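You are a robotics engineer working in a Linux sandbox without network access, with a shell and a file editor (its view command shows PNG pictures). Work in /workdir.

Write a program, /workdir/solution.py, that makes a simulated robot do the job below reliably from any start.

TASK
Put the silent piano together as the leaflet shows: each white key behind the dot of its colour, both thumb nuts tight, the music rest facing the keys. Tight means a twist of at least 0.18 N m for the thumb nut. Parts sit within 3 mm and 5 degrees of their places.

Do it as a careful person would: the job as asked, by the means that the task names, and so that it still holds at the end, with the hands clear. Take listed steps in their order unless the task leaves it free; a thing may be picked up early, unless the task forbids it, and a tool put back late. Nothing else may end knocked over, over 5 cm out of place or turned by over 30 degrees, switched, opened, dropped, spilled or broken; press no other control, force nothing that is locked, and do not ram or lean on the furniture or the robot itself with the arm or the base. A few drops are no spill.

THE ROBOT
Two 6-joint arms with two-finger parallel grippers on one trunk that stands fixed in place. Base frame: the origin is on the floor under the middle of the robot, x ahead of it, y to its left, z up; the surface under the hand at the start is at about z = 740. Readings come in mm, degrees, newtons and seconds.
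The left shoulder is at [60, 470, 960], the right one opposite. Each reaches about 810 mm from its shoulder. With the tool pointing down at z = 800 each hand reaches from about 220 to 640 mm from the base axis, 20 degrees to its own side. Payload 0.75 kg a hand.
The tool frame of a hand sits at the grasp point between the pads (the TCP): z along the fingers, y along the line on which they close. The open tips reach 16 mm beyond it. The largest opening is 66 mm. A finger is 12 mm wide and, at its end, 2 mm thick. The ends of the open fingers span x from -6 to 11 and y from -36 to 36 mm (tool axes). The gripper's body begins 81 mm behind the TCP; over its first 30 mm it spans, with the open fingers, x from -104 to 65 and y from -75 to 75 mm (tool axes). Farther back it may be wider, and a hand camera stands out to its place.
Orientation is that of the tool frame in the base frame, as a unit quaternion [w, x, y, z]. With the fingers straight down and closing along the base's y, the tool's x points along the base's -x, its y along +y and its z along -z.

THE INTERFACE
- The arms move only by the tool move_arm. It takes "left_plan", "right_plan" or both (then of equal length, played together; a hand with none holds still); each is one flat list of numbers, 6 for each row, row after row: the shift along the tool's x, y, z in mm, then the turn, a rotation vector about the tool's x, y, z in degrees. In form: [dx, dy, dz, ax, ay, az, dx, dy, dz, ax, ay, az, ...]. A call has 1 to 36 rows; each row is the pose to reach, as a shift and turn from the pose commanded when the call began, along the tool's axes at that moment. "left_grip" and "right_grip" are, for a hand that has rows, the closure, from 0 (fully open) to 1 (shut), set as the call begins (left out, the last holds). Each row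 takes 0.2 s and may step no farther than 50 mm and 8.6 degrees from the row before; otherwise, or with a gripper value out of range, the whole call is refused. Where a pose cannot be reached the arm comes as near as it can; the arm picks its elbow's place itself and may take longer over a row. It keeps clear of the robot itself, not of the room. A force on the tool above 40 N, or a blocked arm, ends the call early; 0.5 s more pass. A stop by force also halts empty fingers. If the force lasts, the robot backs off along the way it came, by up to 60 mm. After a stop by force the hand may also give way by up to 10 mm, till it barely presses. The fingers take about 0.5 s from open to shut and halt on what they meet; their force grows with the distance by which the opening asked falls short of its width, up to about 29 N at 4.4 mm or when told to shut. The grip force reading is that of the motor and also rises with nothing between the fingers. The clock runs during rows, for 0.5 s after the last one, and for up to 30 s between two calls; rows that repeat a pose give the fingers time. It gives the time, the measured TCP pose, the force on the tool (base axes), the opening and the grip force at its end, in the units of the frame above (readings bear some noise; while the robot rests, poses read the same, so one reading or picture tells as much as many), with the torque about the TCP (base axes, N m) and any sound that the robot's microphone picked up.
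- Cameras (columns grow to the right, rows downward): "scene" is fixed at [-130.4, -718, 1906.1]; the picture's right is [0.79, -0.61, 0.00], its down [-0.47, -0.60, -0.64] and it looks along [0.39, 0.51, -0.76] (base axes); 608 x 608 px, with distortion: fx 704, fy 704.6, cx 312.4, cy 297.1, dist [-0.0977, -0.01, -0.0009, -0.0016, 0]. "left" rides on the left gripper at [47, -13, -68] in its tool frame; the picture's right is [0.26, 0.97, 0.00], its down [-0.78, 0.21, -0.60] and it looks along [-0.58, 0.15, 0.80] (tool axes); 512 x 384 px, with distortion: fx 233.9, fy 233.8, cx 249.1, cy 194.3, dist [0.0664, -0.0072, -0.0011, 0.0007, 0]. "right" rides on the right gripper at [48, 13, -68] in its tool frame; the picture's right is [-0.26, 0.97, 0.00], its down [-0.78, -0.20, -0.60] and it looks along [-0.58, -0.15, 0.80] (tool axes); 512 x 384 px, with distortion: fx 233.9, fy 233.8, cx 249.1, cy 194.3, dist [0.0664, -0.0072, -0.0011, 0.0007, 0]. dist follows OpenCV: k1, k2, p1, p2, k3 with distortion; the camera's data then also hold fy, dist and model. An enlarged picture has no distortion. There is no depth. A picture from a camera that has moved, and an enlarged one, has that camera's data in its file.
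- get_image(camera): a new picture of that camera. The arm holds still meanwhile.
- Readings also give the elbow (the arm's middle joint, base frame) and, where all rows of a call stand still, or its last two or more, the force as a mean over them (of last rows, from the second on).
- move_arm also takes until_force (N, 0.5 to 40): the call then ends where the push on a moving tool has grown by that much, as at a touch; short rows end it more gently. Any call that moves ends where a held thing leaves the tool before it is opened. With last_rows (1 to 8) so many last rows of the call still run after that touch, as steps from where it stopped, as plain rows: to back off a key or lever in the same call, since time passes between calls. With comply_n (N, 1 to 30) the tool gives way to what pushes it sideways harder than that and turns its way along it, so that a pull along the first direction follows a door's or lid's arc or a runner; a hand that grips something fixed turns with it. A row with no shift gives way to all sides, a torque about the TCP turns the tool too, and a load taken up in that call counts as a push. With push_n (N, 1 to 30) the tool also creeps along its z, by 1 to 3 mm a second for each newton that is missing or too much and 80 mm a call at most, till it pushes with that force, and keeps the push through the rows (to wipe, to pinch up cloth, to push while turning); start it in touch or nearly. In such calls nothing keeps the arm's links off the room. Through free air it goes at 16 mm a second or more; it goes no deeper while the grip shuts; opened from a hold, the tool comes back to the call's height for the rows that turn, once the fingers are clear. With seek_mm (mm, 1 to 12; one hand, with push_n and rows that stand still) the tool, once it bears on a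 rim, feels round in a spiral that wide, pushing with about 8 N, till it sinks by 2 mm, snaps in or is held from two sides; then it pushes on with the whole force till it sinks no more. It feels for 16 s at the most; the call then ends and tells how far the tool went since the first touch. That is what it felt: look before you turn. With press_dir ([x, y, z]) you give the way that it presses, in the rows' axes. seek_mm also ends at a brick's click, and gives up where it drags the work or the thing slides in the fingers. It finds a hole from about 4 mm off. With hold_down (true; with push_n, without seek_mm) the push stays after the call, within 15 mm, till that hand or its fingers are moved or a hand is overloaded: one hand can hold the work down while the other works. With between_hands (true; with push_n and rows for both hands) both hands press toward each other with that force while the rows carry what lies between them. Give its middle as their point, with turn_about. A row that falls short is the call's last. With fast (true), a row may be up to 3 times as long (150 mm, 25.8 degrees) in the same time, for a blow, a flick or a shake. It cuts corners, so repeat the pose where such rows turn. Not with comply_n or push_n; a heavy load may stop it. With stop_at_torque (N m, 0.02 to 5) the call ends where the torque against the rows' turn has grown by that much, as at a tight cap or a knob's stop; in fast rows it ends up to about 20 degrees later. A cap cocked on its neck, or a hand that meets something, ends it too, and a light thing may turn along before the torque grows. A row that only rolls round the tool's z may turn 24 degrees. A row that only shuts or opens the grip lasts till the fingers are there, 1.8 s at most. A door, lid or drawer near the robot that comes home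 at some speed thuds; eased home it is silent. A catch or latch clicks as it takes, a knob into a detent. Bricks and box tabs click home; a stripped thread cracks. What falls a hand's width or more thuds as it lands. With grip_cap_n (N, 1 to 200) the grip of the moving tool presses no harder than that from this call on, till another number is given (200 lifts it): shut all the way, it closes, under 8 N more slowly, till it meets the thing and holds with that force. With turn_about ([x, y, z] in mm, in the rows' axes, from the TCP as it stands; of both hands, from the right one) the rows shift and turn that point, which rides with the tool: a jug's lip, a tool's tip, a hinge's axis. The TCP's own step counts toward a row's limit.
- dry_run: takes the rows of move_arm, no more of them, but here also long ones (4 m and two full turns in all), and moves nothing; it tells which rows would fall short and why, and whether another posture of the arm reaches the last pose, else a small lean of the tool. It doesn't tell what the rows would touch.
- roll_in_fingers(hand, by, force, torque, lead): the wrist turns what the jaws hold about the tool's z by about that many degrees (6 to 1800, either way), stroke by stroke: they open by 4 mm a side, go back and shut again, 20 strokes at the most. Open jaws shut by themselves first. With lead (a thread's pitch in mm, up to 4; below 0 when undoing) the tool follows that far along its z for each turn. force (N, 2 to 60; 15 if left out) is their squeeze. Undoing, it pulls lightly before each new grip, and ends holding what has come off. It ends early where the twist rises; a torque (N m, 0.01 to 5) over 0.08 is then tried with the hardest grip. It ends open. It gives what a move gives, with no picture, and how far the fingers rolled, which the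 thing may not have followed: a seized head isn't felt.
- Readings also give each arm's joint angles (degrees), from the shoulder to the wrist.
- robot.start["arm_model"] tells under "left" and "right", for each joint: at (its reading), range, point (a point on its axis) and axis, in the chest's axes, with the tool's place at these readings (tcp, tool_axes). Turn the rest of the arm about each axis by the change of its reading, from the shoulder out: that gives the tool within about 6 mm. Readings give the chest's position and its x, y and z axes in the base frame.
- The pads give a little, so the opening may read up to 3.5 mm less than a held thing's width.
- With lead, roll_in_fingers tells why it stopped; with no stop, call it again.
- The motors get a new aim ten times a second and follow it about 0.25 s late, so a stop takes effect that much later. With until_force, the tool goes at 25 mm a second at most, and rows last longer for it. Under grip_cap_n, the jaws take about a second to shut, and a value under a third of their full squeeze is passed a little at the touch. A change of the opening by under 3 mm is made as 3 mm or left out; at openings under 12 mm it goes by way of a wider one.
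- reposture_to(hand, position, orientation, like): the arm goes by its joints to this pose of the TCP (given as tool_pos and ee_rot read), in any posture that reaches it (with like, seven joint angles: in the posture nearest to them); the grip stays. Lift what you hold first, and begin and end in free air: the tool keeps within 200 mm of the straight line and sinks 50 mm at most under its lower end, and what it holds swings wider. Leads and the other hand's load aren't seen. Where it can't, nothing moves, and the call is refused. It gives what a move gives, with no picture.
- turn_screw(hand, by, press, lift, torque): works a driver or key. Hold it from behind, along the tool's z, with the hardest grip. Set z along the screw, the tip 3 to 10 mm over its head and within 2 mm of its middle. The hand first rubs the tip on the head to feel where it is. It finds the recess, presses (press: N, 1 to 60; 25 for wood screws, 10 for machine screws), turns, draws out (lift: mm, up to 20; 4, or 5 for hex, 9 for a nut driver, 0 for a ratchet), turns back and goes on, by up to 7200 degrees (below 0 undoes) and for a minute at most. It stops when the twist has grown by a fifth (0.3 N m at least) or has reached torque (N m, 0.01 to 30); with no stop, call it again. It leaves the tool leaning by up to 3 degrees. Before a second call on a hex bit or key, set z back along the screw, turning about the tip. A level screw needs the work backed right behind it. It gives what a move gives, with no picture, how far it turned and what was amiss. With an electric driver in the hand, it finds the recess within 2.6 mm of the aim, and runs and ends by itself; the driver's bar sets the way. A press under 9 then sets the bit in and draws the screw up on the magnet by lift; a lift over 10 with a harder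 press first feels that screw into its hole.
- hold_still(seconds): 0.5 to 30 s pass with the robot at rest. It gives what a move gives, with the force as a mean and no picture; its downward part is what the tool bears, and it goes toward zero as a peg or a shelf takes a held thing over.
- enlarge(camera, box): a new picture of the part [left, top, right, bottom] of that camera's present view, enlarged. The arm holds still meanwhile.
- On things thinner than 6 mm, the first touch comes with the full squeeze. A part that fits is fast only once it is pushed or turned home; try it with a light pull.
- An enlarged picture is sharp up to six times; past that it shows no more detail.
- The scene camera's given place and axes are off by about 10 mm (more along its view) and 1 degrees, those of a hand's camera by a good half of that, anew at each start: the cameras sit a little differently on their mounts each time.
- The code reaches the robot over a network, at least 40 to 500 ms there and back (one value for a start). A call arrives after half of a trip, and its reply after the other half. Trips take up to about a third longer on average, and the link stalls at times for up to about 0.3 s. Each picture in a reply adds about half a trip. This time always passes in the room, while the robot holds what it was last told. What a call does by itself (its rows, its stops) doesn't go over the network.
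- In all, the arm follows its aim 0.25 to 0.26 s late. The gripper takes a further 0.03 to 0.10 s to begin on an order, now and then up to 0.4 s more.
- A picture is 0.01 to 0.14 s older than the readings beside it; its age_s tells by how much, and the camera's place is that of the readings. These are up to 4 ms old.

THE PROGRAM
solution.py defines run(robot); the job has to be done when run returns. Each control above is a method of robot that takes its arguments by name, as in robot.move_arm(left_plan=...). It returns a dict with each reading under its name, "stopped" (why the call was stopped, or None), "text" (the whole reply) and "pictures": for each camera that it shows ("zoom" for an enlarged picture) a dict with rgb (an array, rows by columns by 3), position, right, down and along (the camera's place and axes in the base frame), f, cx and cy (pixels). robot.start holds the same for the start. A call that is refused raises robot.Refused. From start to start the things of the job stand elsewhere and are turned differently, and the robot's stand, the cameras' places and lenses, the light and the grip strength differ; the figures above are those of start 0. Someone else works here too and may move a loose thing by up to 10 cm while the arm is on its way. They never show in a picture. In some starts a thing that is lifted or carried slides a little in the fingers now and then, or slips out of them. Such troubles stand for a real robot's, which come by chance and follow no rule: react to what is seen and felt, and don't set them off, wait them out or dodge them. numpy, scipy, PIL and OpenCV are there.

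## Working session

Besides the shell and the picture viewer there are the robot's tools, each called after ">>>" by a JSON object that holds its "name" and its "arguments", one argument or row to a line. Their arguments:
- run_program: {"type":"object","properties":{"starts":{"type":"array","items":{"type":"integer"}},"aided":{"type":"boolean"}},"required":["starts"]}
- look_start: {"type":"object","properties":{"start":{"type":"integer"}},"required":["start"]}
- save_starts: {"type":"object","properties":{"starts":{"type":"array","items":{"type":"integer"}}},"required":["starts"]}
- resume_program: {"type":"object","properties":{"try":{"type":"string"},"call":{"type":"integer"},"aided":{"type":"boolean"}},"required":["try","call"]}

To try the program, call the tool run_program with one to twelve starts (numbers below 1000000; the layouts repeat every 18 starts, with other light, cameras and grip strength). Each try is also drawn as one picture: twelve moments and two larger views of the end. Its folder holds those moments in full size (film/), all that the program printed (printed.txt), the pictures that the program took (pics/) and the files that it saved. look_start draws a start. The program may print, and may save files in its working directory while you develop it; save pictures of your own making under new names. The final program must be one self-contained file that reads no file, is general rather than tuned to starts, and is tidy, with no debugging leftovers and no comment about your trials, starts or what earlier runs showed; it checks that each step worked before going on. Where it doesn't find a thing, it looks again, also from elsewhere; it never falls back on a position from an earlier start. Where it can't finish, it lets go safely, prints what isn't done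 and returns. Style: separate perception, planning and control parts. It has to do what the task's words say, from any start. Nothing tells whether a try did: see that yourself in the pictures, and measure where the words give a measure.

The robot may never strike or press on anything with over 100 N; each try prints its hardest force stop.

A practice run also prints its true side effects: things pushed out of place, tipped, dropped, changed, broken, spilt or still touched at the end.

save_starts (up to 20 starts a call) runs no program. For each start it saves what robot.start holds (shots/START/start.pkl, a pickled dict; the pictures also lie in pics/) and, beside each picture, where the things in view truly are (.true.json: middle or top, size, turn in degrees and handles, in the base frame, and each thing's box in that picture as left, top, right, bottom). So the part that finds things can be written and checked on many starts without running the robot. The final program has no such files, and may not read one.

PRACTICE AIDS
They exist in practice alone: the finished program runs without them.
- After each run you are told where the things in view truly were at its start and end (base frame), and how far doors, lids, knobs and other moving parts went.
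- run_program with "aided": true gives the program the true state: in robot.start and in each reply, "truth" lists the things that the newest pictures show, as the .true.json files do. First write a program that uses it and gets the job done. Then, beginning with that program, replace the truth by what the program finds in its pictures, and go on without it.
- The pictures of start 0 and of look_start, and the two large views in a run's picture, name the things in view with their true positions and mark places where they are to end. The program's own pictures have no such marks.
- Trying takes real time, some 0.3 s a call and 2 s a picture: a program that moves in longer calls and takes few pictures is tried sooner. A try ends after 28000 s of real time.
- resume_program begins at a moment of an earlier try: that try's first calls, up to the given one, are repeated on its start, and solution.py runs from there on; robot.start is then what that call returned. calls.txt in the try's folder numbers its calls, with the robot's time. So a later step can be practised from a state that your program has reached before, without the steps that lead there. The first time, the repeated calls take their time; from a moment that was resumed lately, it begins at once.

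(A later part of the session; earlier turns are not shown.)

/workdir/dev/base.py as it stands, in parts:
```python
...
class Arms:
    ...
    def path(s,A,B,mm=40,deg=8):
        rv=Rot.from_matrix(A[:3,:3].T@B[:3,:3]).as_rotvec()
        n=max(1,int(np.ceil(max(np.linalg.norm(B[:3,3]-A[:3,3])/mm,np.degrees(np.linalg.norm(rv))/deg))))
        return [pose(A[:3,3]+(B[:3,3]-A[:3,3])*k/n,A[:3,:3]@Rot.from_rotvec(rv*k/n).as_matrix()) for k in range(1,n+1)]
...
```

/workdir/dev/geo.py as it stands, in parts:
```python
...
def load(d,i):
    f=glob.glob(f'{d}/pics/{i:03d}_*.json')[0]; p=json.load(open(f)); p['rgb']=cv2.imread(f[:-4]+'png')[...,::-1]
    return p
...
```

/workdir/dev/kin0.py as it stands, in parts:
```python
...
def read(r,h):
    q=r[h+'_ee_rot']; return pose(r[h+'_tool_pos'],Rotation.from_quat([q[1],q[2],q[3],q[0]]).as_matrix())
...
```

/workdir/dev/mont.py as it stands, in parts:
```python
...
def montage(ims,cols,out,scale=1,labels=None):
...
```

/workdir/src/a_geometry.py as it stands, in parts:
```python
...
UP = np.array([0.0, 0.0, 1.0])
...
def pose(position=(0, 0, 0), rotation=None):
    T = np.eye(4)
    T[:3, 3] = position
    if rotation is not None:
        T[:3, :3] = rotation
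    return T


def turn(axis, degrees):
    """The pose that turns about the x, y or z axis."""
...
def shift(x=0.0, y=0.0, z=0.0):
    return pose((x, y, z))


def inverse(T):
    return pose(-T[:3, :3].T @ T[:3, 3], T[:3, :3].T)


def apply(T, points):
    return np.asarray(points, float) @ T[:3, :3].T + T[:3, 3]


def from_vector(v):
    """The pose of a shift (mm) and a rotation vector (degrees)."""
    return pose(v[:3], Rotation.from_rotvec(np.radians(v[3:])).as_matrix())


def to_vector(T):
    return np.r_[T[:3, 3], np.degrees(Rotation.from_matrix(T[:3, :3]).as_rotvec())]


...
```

View /workdir/tmp/a.png

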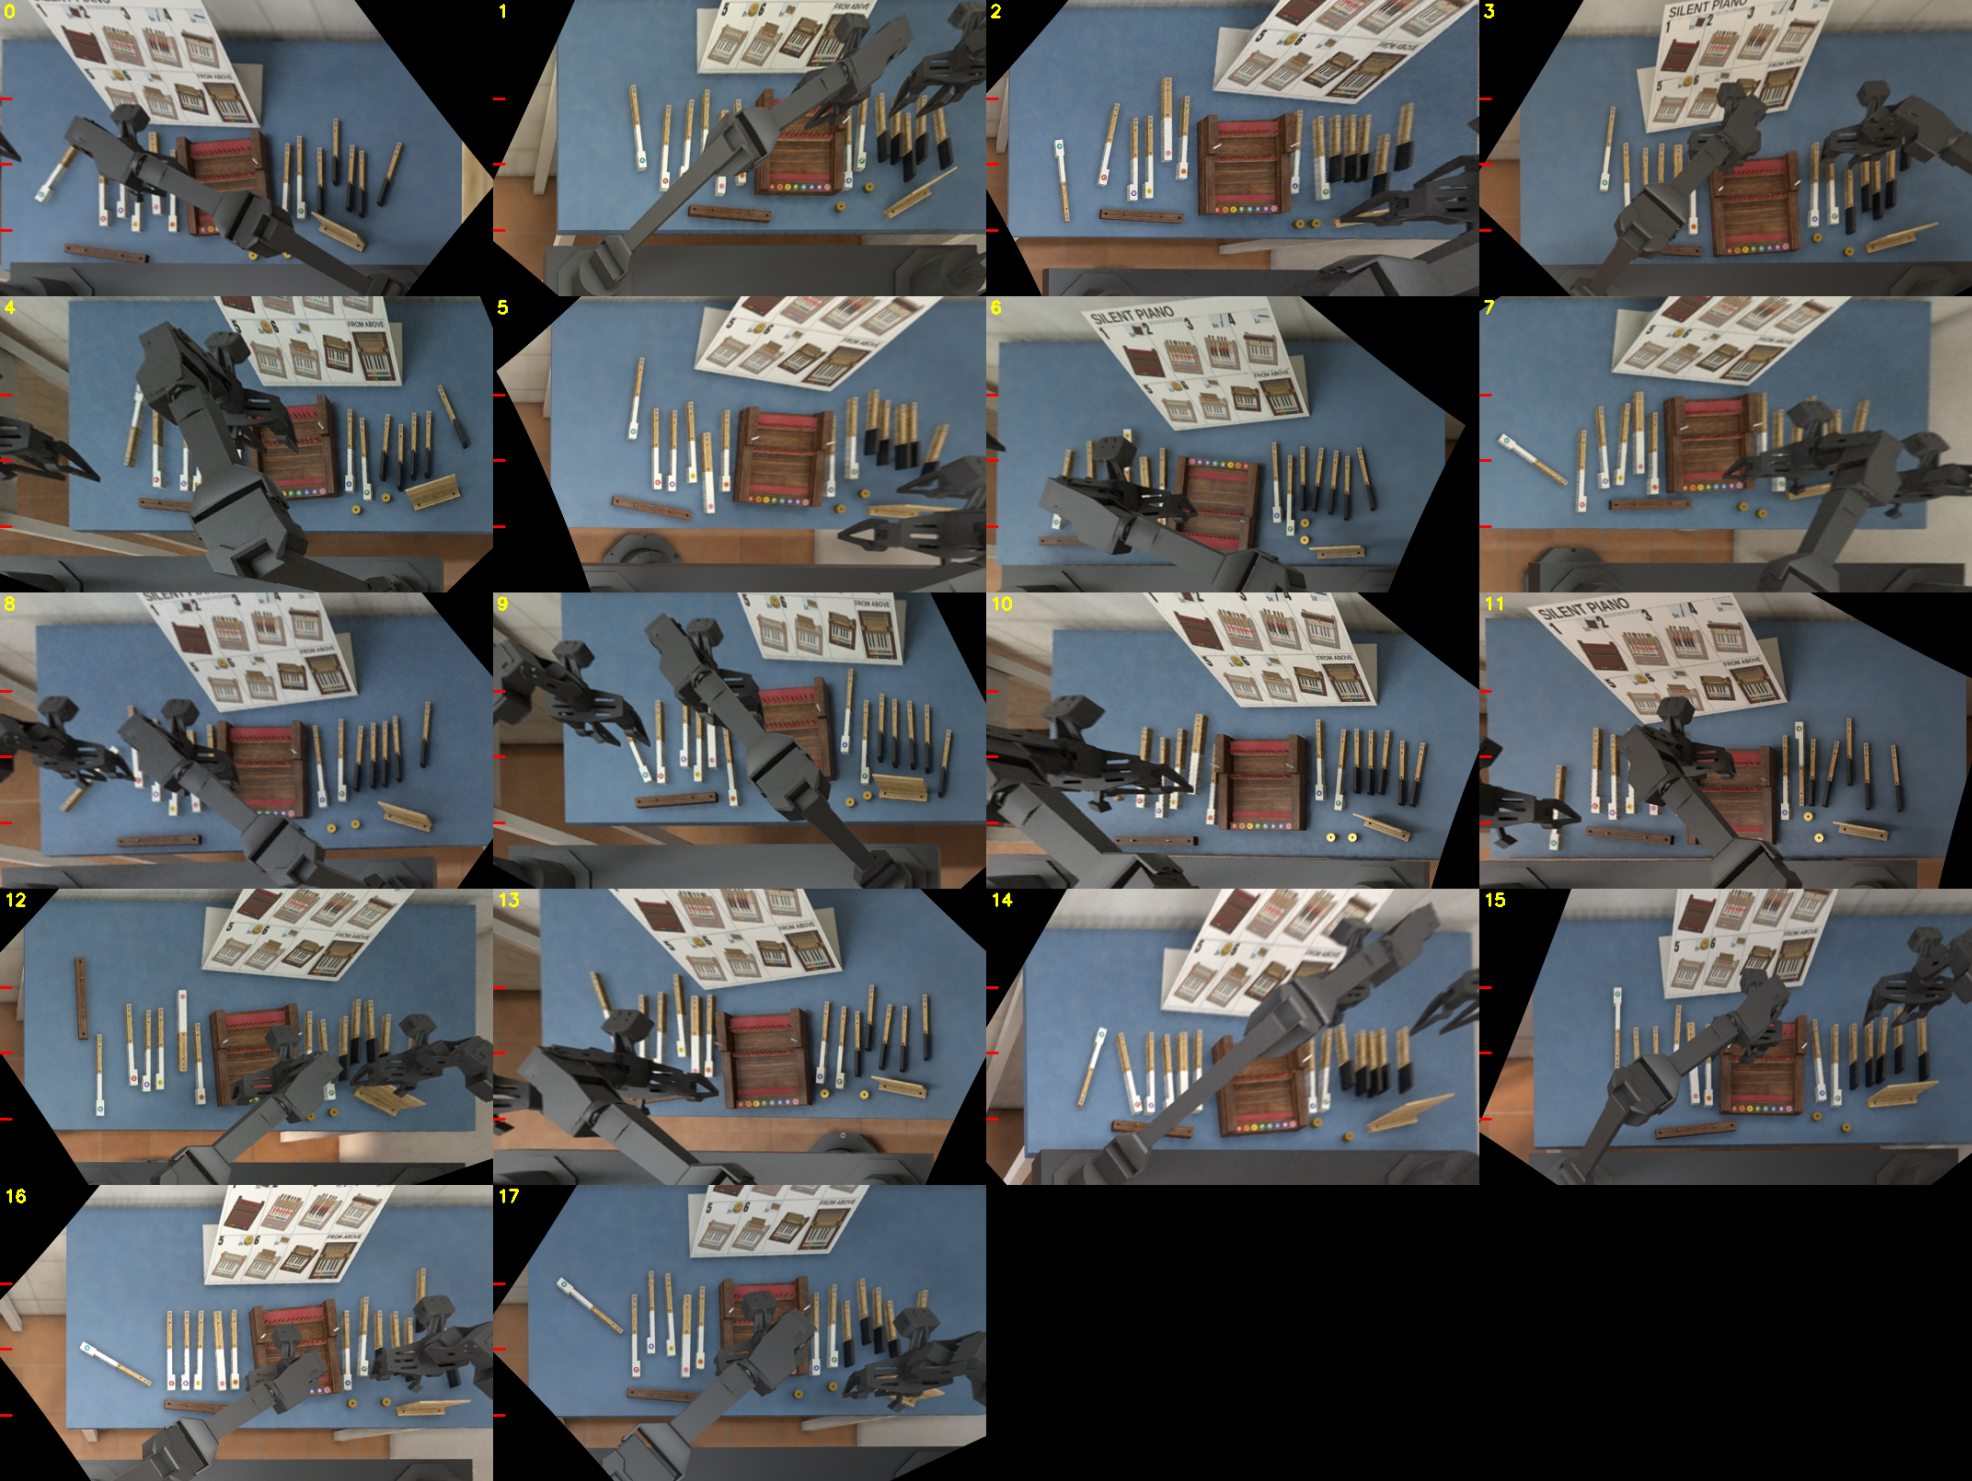

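```bash
cd /workdir && cat >> src/a_geometry.py <<'E'


def adjoint(T):
    """Takes a small shift and turn given in T's axes to the axes that T is given in."""
    A = np.zeros((6, 6))
    A[:3, :3] = A[3:, 3:] = T[:3, :3]
    A[:3, 3:] = np.cross(T[:3, 3], T[:3, :3], axisb=0, axisc=0) * np.radians(1)
    return A


def spread_of(*deviations):
    """The covariance of a pose with these deviations in x, y, z (mm) and about them (degrees)."""
    return np.diag(np.square(np.ravel(deviations)).astype(float))


def grid(*axes):
    return np.stack(np.meshgrid(*axes, indexing="ij"), axis=-1).reshape(-1, len(axes))


def pointing(position, yaw=0.0, tilt=0.0, roll=0.0):
    """A tool pose with the fingers down, the camera toward `yaw` and the tips tilted that way."""
    return pose(position) @ turn("z", yaw) @ turn("x", roll) @ turn("y", -tilt) @ turn("x", 180)


class Chain:
    """Kinematics of one arm with its elbow up.

    `errors` holds what the readings don't tell: six joint offsets, the camera's
    misplacement on its mount and the shoulder's misplacement on the trunk.
    """

    LOW = np.array([-120.0, -100.0, 14.0, -150.0, 14.0, -172.0])
    HIGH = np.array([120.0, 68.0, 160.0, 150.0, 122.0, 172.0])
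    AXES = (2, 1, 1, 2, 1, 2)
    CRANK, UPPER, FORE, HAND = 59.55, 300.0, 300.0, 199.7

    def __init__(self, shoulder, mount=None):
        self.shoulder = np.asarray(shoulder, float)
        self.mount = mount
        self.errors = np.zeros(18)

    def base(self):
        return pose(self.shoulder) @ from_vector(self.errors[12:])

    def frames(self, q):
        """The frames of the six joints and of the tool."""
        links = (shift(), shift(), shift(self.CRANK, 0, self.UPPER), shift(0, 0, self.FORE), shift(), shift())
        frames, T = [], self.base()
        for link, axis, angle in zip(links, self.AXES, q + self.errors[:6]):
            T = T @ link @ turn("xyz"[axis], angle)
            frames.append(T)
        return frames + [T @ shift(0, 0, self.HAND)]

    def tool(self, q):
        return self.frames(q)[-1]

    def camera_in_tool(self):
        return self.mount @ from_vector(self.errors[6:12])

    def camera(self, q):
        return self.tool(q) @ self.camera_in_tool()

    def jacobian(self, q, at):
        """How a frame `at` that rides on the hand moves, in its own axes, with each joint."""
        return np.stack([adjoint(inverse(at) @ frame)[:, 3 + axis]
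                         for frame, axis in zip(self.frames(q), self.AXES)], axis=1)

    def sensitivity(self, q):
        """How the camera moves, in its own axes, with each of the errors."""
        camera = self.camera(q)
        return np.hstack([self.jacobian(q, camera), np.eye(6), adjoint(inverse(camera) @ self.base())])

    def joints(self, T):
        """Joint angles for one tool pose or a stack of them; NaN where the arm is too short."""
        T = inverse(self.base()) @ T
        x, y, z = np.moveaxis(T[..., :3, 3] - self.HAND * T[..., :3, 2], -1, 0)
        upper, crank = np.hypot(self.CRANK, self.UPPER), np.arctan2(self.CRANK, self.UPPER)
        span = np.sqrt(x * x + y * y + z * z)
        with np.errstate(invalid="ignore"):
            bend = np.arccos((span ** 2 - upper ** 2 - self.FORE ** 2) / (2 * upper * self.FORE))
            lift = np.arctan2(np.hypot(x, y), z) \
                - np.arccos((span ** 2 + upper ** 2 - self.FORE ** 2) / (2 * upper * span))
        waist, pitch = np.arctan2(y, x), lift + bend
        c, s, cp, sp = np.cos(waist), np.sin(waist), np.cos(pitch), np.sin(pitch)
        forearm = np.stack([np.stack([c * cp, s * cp, -sp], -1), np.stack([-s, c, 0 * c], -1),
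                            np.stack([c * sp, s * sp, cp], -1)], -2)
        R = forearm @ T[..., :3, :3]
        angles = [waist, lift - crank, bend + crank, np.arctan2(R[..., 1, 2], R[..., 0, 2]),
                  np.arccos(np.clip(R[..., 2, 2], -1, 1)), np.arctan2(R[..., 2, 1], -R[..., 2, 0])]
        return np.degrees(np.stack(angles, -1)) - self.errors[:6]

    def slack(self, q):
        """Degrees to the nearest joint limit; negative beyond it."""
        return np.nan_to_num(np.minimum(q - self.LOW, self.HIGH - q).min(-1), nan=-99.0)

    def gravity(self, q):
        """The torque (N m) that the arm's weight puts on each joint."""
        frames = self.frames(q)
        masses = ((1, (30, 0, 200), 0.8), (2, (0, 0, 130), 0.55), (4, (0, 0, 30), 0.3), (5, (-10, 0, 100), 0.6))
        return np.array([sum(np.cross(apply(frames[link], middle) - frame[:3, 3], -9.8e-3 * mass * UP) @ frame[:3, axis]
                             for link, middle, mass in masses if link >= joint)
                         for joint, (frame, axis) in enumerate(zip(frames, self.AXES))])
E
cat > src/b_parts.py <<'E'


# ======================================================================
# The parts: their shapes, colours and places on the bed
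# ======================================================================

TABLE, IVORY, WOOD, EBONY, WALNUT, FELT, BRASS, STEEL, LEAD, HOLE, UNKNOWN, DOT = range(12)
DOT_NAMES = ("red", "orange", "yellow", "green", "teal", "blue", "purple", "pink")
COLOURS = np.array([
    (100, 122, 141), (214, 215, 213), (186, 163, 115), (56, 56, 54), (108, 85, 67), (152, 73, 75),
    (175, 145, 60), (185, 186, 186), (132, 133, 132), (30, 22, 15), (100, 100, 100),
    (170, 82, 80), (212, 148, 90), (218, 203, 100), (90, 145, 92), (76, 148, 150), (72, 104, 164),
    (122, 94, 156), (212, 158, 176)], np.float32)

TABLE_Z = 740.0
PIN_X = np.r_[-30.8 - 13.99 * np.arange(4, -1, -1), -23.5 + 94 / 7 * (np.arange(7) + 0.5), 82.25]
WHITE_PINS, BLACK_PINS = (0, 2, 4, 5, 7, 9, 11, 12), (1, 3, 6, 8, 10)
PIN_Y, PIN_PITCH, PIN_TOP, KEY_SEAT, KEY_HEIGHT = 20.0, 74.0, 41.5, 23.5, 15.0
STUD_X, STUD_Y, STUD_TOP, RAIL_SEAT, RAIL_HEIGHT = 109.0, 43.0, 65.0, 43.0, 12.0
PEG_X, PEG_TOP = 48.0, 24.0
NUT_SIZE, NUT_HEIGHT = 24.0, 12.0
DOT_Y = -114.0


class Solid:
    """A box or an upright cylinder of one material."""

    def __init__(self, frame, half, material, round=False, edges=True, bevel=0.0):
        self.frame, self.from_part = frame, inverse(frame)
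        self.half, self.material = np.asarray(half, float), material
        self.round, self.edges, self.bevel = round, edges, bevel

    def moved(self, T):
        return Solid(T @ self.frame, self.half, self.material, self.round, self.edges, self.bevel)

    def corners(self):
        return apply(self.frame, grid((-1, 1), (-1, 1), (-1, 1)) * self.half)

    def outline(self):
        """Points on the edges, in units of the half sizes, and the edges' directions there."""
        if not self.edges:
            return np.zeros((0, 3)), np.zeros((0, 3))
        if self.round:
            a = np.linspace(0, 2 * np.pi, max(12, int(self.half[0] * 3)), endpoint=False)
            return np.c_[np.cos(a), np.sin(a), np.ones_like(a)], np.c_[-np.sin(a), np.cos(a), 0 * a]
        points, tangents = [], []
        for axis in range(3):
            steps = np.linspace(-1, 1, int(self.half[axis] / 1.6) + 1)[1:-1]
            points.append(np.roll(grid(steps, (-1, 1), (-1, 1)), axis, axis=1))
            tangents.append(np.tile(np.eye(3)[axis], (len(points[-1]), 1)))
        return np.concatenate(points), np.concatenate(tangents)


def box(x, y, z, material, edges=True, bevel=0.0):
    low, high = np.array([x, y, z], float).T
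    return Solid(pose((low + high) / 2), np.abs(high - low) / 2, material, False, edges, bevel)


def post(x, y, z, diameter, material, edges=True):
    return Solid(shift(x, y, sum(z) / 2), (diameter / 2, diameter / 2, (z[1] - z[0]) / 2), material, True, edges)


def disc(x, y, z, diameter, material):
    return post(x, y, (z - 0.5, z + 0.05), diameter, material)


class Shape:
    """A rigid body made of solids, with the points of its edges."""

    def __init__(self, solids):
        self.solids = solids
        points, tangents, outward, sizes, bevels = [], [], [], [], []
        for solid in solids:
            at, along = solid.outline()
            points.append(apply(solid.frame, at * solid.half))
            tangents.append(along @ solid.frame[:3, :3].T)
            outward.append((at * (1 - np.abs(along))) @ solid.frame[:3, :3].T)
            sizes.append(np.full(len(at), 2 * solid.half[0] if solid.round else 99.0))
            bevels.append(np.full(len(at), solid.bevel))
        self.points, self.tangents, self.outward, self.sizes, self.bevels = map(
            np.concatenate, (points, tangents, outward, sizes, bevels))
        corners = np.concatenate([solid.corners() for solid in solids])
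        self.low, self.high = corners.min(0), corners.max(0)
        self.middle, self.extent = (self.high + self.low) / 2, (self.high - self.low) / 2


def bed_shape():
    """The key bed: x runs to the player's right, y from the dots to the back."""
    inner = (-95.5, 95.5)
    solids = [box((-122, 122), (-140, 140), (0, 10.5), WALNUT, bevel=1.5),
              box(inner, (-140, -117), (0, 22), WALNUT, bevel=1.5),
              box(inner, (-102, -84), (10.5, 14.3), FELT)]
    for y in ((15, 25), (88, 126)):
        solids += [box(inner, y, (10.5, KEY_SEAT - 1.5), WALNUT, False), box(inner, y, (KEY_SEAT - 1.5, KEY_SEAT), FELT)]
    for side in (-1, 1):
        cheek = (side * 95.5, side * 122)
        solids += [box(cheek, (-140, 27), (0, 31.4), WALNUT, bevel=1.5),
                   box(cheek, (27, 140), (0, RAIL_SEAT), WALNUT, bevel=1.5),
                   post(side * STUD_X, STUD_Y, (RAIL_SEAT, STUD_TOP), 6, UNKNOWN, False)]
    solids += [disc((i - 3.5) * 23.5, -128.3, 22, 17, DOT + i) for i in range(8)]
    solids += [post(x, y, (KEY_SEAT, PIN_TOP), 4, UNKNOWN, False) for x in PIN_X for y in (PIN_Y, PIN_Y + PIN_PITCH)]
    return Shape(solids)


def head_offset(note):
    return (note - 3.5) * 23.5 - PIN_X[WHITE_PINS[note]]


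def key_tail(width):
    """The wooden half of a key, whose origin is under its front hole."""
    return [box((-width / 2, width / 2), (-8, 111), (0, KEY_HEIGHT), WOOD, bevel=0.4),
            disc(0, 0, KEY_HEIGHT, 4.5, HOLE), disc(0, PIN_PITCH, KEY_HEIGHT, 4.5, HOLE),
            disc(0, 91, KEY_HEIGHT, 8.6, LEAD), disc(0, 103, KEY_HEIGHT, 8.6, LEAD)]


def white_key_shape(note):
    width, head = 13.4 if note < 3 else 12.7 if note < 7 else 22.5, head_offset(note)
    return Shape(key_tail(width) + [
        box((-width / 2, width / 2), (-87, -8), (0, KEY_HEIGHT), IVORY, bevel=0.4),
        box((head - 11.25, head + 11.25), (-134, -87), (0, KEY_HEIGHT), IVORY, bevel=0.4),
        disc(head, DOT_Y, KEY_HEIGHT, 16.5, DOT + note)])


def black_key_shape():
    return Shape(key_tail(12.6) + [box((-6.3, 6.3), (-85, -8), (0, KEY_HEIGHT), EBONY, bevel=0.4),
                                   box((-5, 5), (-82, -8), (KEY_HEIGHT, 26), EBONY, bevel=0.4)])


def rail_shape():
    solids = [box((-122, 122), (-14, 14), (0, RAIL_HEIGHT), WALNUT, bevel=1.0)]
    for side in (-1, 1):
        solids += [disc(side * STUD_X, 0, RAIL_HEIGHT, 7.5, HOLE),
                   post(side * PEG_X, 0, (RAIL_HEIGHT, PEG_TOP), 6, UNKNOWN, False)]
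    return Shape(solids)


def nut_shape():
    return Shape([post(0, 0, (0, NUT_HEIGHT), NUT_SIZE, BRASS), disc(0, 0, NUT_HEIGHT, 6.3, HOLE)])


def rest_shape():
    """The music rest, whose origin is midway between its holes; its ledge faces -y."""
    board = box((-72, 72), (0, 5), (0, 76), WOOD, bevel=0.6).moved(shift(0, 6, 10) @ turn("x", -12))
    return Shape([box((-72, 72), (-11, 11), (0, 10), WOOD, bevel=0.6), board]
                 + [disc(side * PEG_X, 0, 10, 7, HOLE) for side in (-1, 1)])


def finger_corners(opening):
    """For each finger, in the tool's axes, the corners of a hull around it."""
    section = [(x, y, z) for xs, thick, z in (((-1.5, 8.5), 2, 16), ((-27, 31), 23, -40), ((-27, 28), 23, -56))
               for x in xs for y in (0, thick)]
    return [(np.array(section, float) + (0, opening / 2, 0)) * (1, side, 1) for side in (-1, 1)]
E
cat > tmp/t18.py <<'E'
import sys,pickle; sys.path.insert(0,'dev'); from mont import montage
exec(open('src/a_geometry.py').read()); exec(open('src/b_parts.py').read())
mounts=pickle.load(open('tmp/mounts.pkl','rb')); ims=[]
log,st=pickle.load(open('runs/007_start7/log.pkl','rb')); pics=[l for l in log if l[0]=='pic']
for k in(0,2,3,5,24,26,27,30):
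    p=pics[k][3]; h=pics[k][1]; im=(p['rgb'][...,::-1]/255.)**.6*255; im=im.astype(np.uint8).copy()
    for c in finger_corners(pics[k][4][h+'_grip_width']):
        X=apply(inverse(mounts['7',h][1]),c); print(X[:,2].min()); uv=X[:,:2]/X[:,2:]*p['f']+[p['cx'],p['cy']]
        cv2.polylines(im,[cv2.convexHull(uv.astype(np.int32))],True,(0,255,0))
    ims.append(im)
montage(ims,4,'tmp/a.png',.9)
ch=Chain([60,470,960]); ch.errors=np.random.randn(18); q=np.array([-30,20,70,10,60,-100.]); print(ch.joints(np.stack([ch.tool(q)]*2)))
C=ch.camera(q) if ch.mount is not None else None
ch.mount=mounts['7','left'][0]; J=ch.sensitivity(q); C=ch.camera(q); e=ch.errors.copy(); N=[]
for k in range(18): ch.errors=e+np.eye(18)[k]*.01; N.append(to_vector(inverse(C)@ch.camera(q))/.01)
print(np.abs(np.array(N).T-J).max())
E
python3 tmp/t18.py | tail -4
```

```text
12.478329569322952
[[ -30.   20.   70.   10.   60. -100.]
 [ -30.   20.   70.   10.   60. -100.]]
0.038064318587805346
```

View /workdir/tmp/a.png

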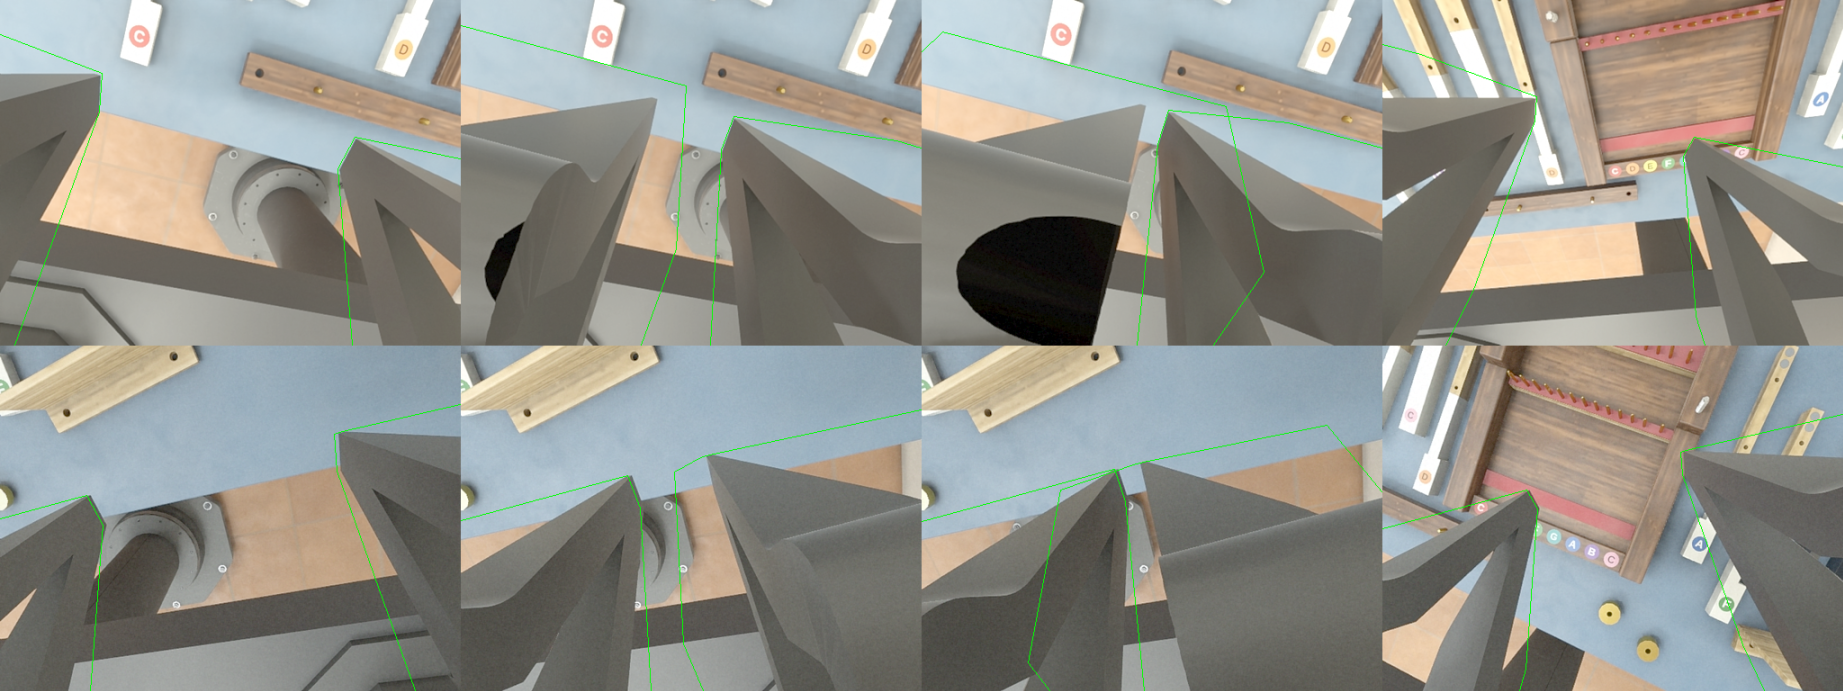

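```bash
cd /workdir && python3 - <<'E'
s=open('src/b_parts.py').read()
a=s.index('    section = ['); b=s.index('    return [(np.array(section')
s=s[:a]+'''    levels = (((-1.5, 8.5), (0, 2), 16), ((-20, 20), (1, 18), -25), ((-27, 24), (2, 23), -42), ((-27, 22), (2, 23), -56))
    section = [(x, y, z) for xs, ys, z in levels for x in xs for y in ys]
'''+s[b:]
open('src/b_parts.py','w').write(s)
E
python3 tmp/t18.py | tail -1
```

```text
0.06342308423360787
```

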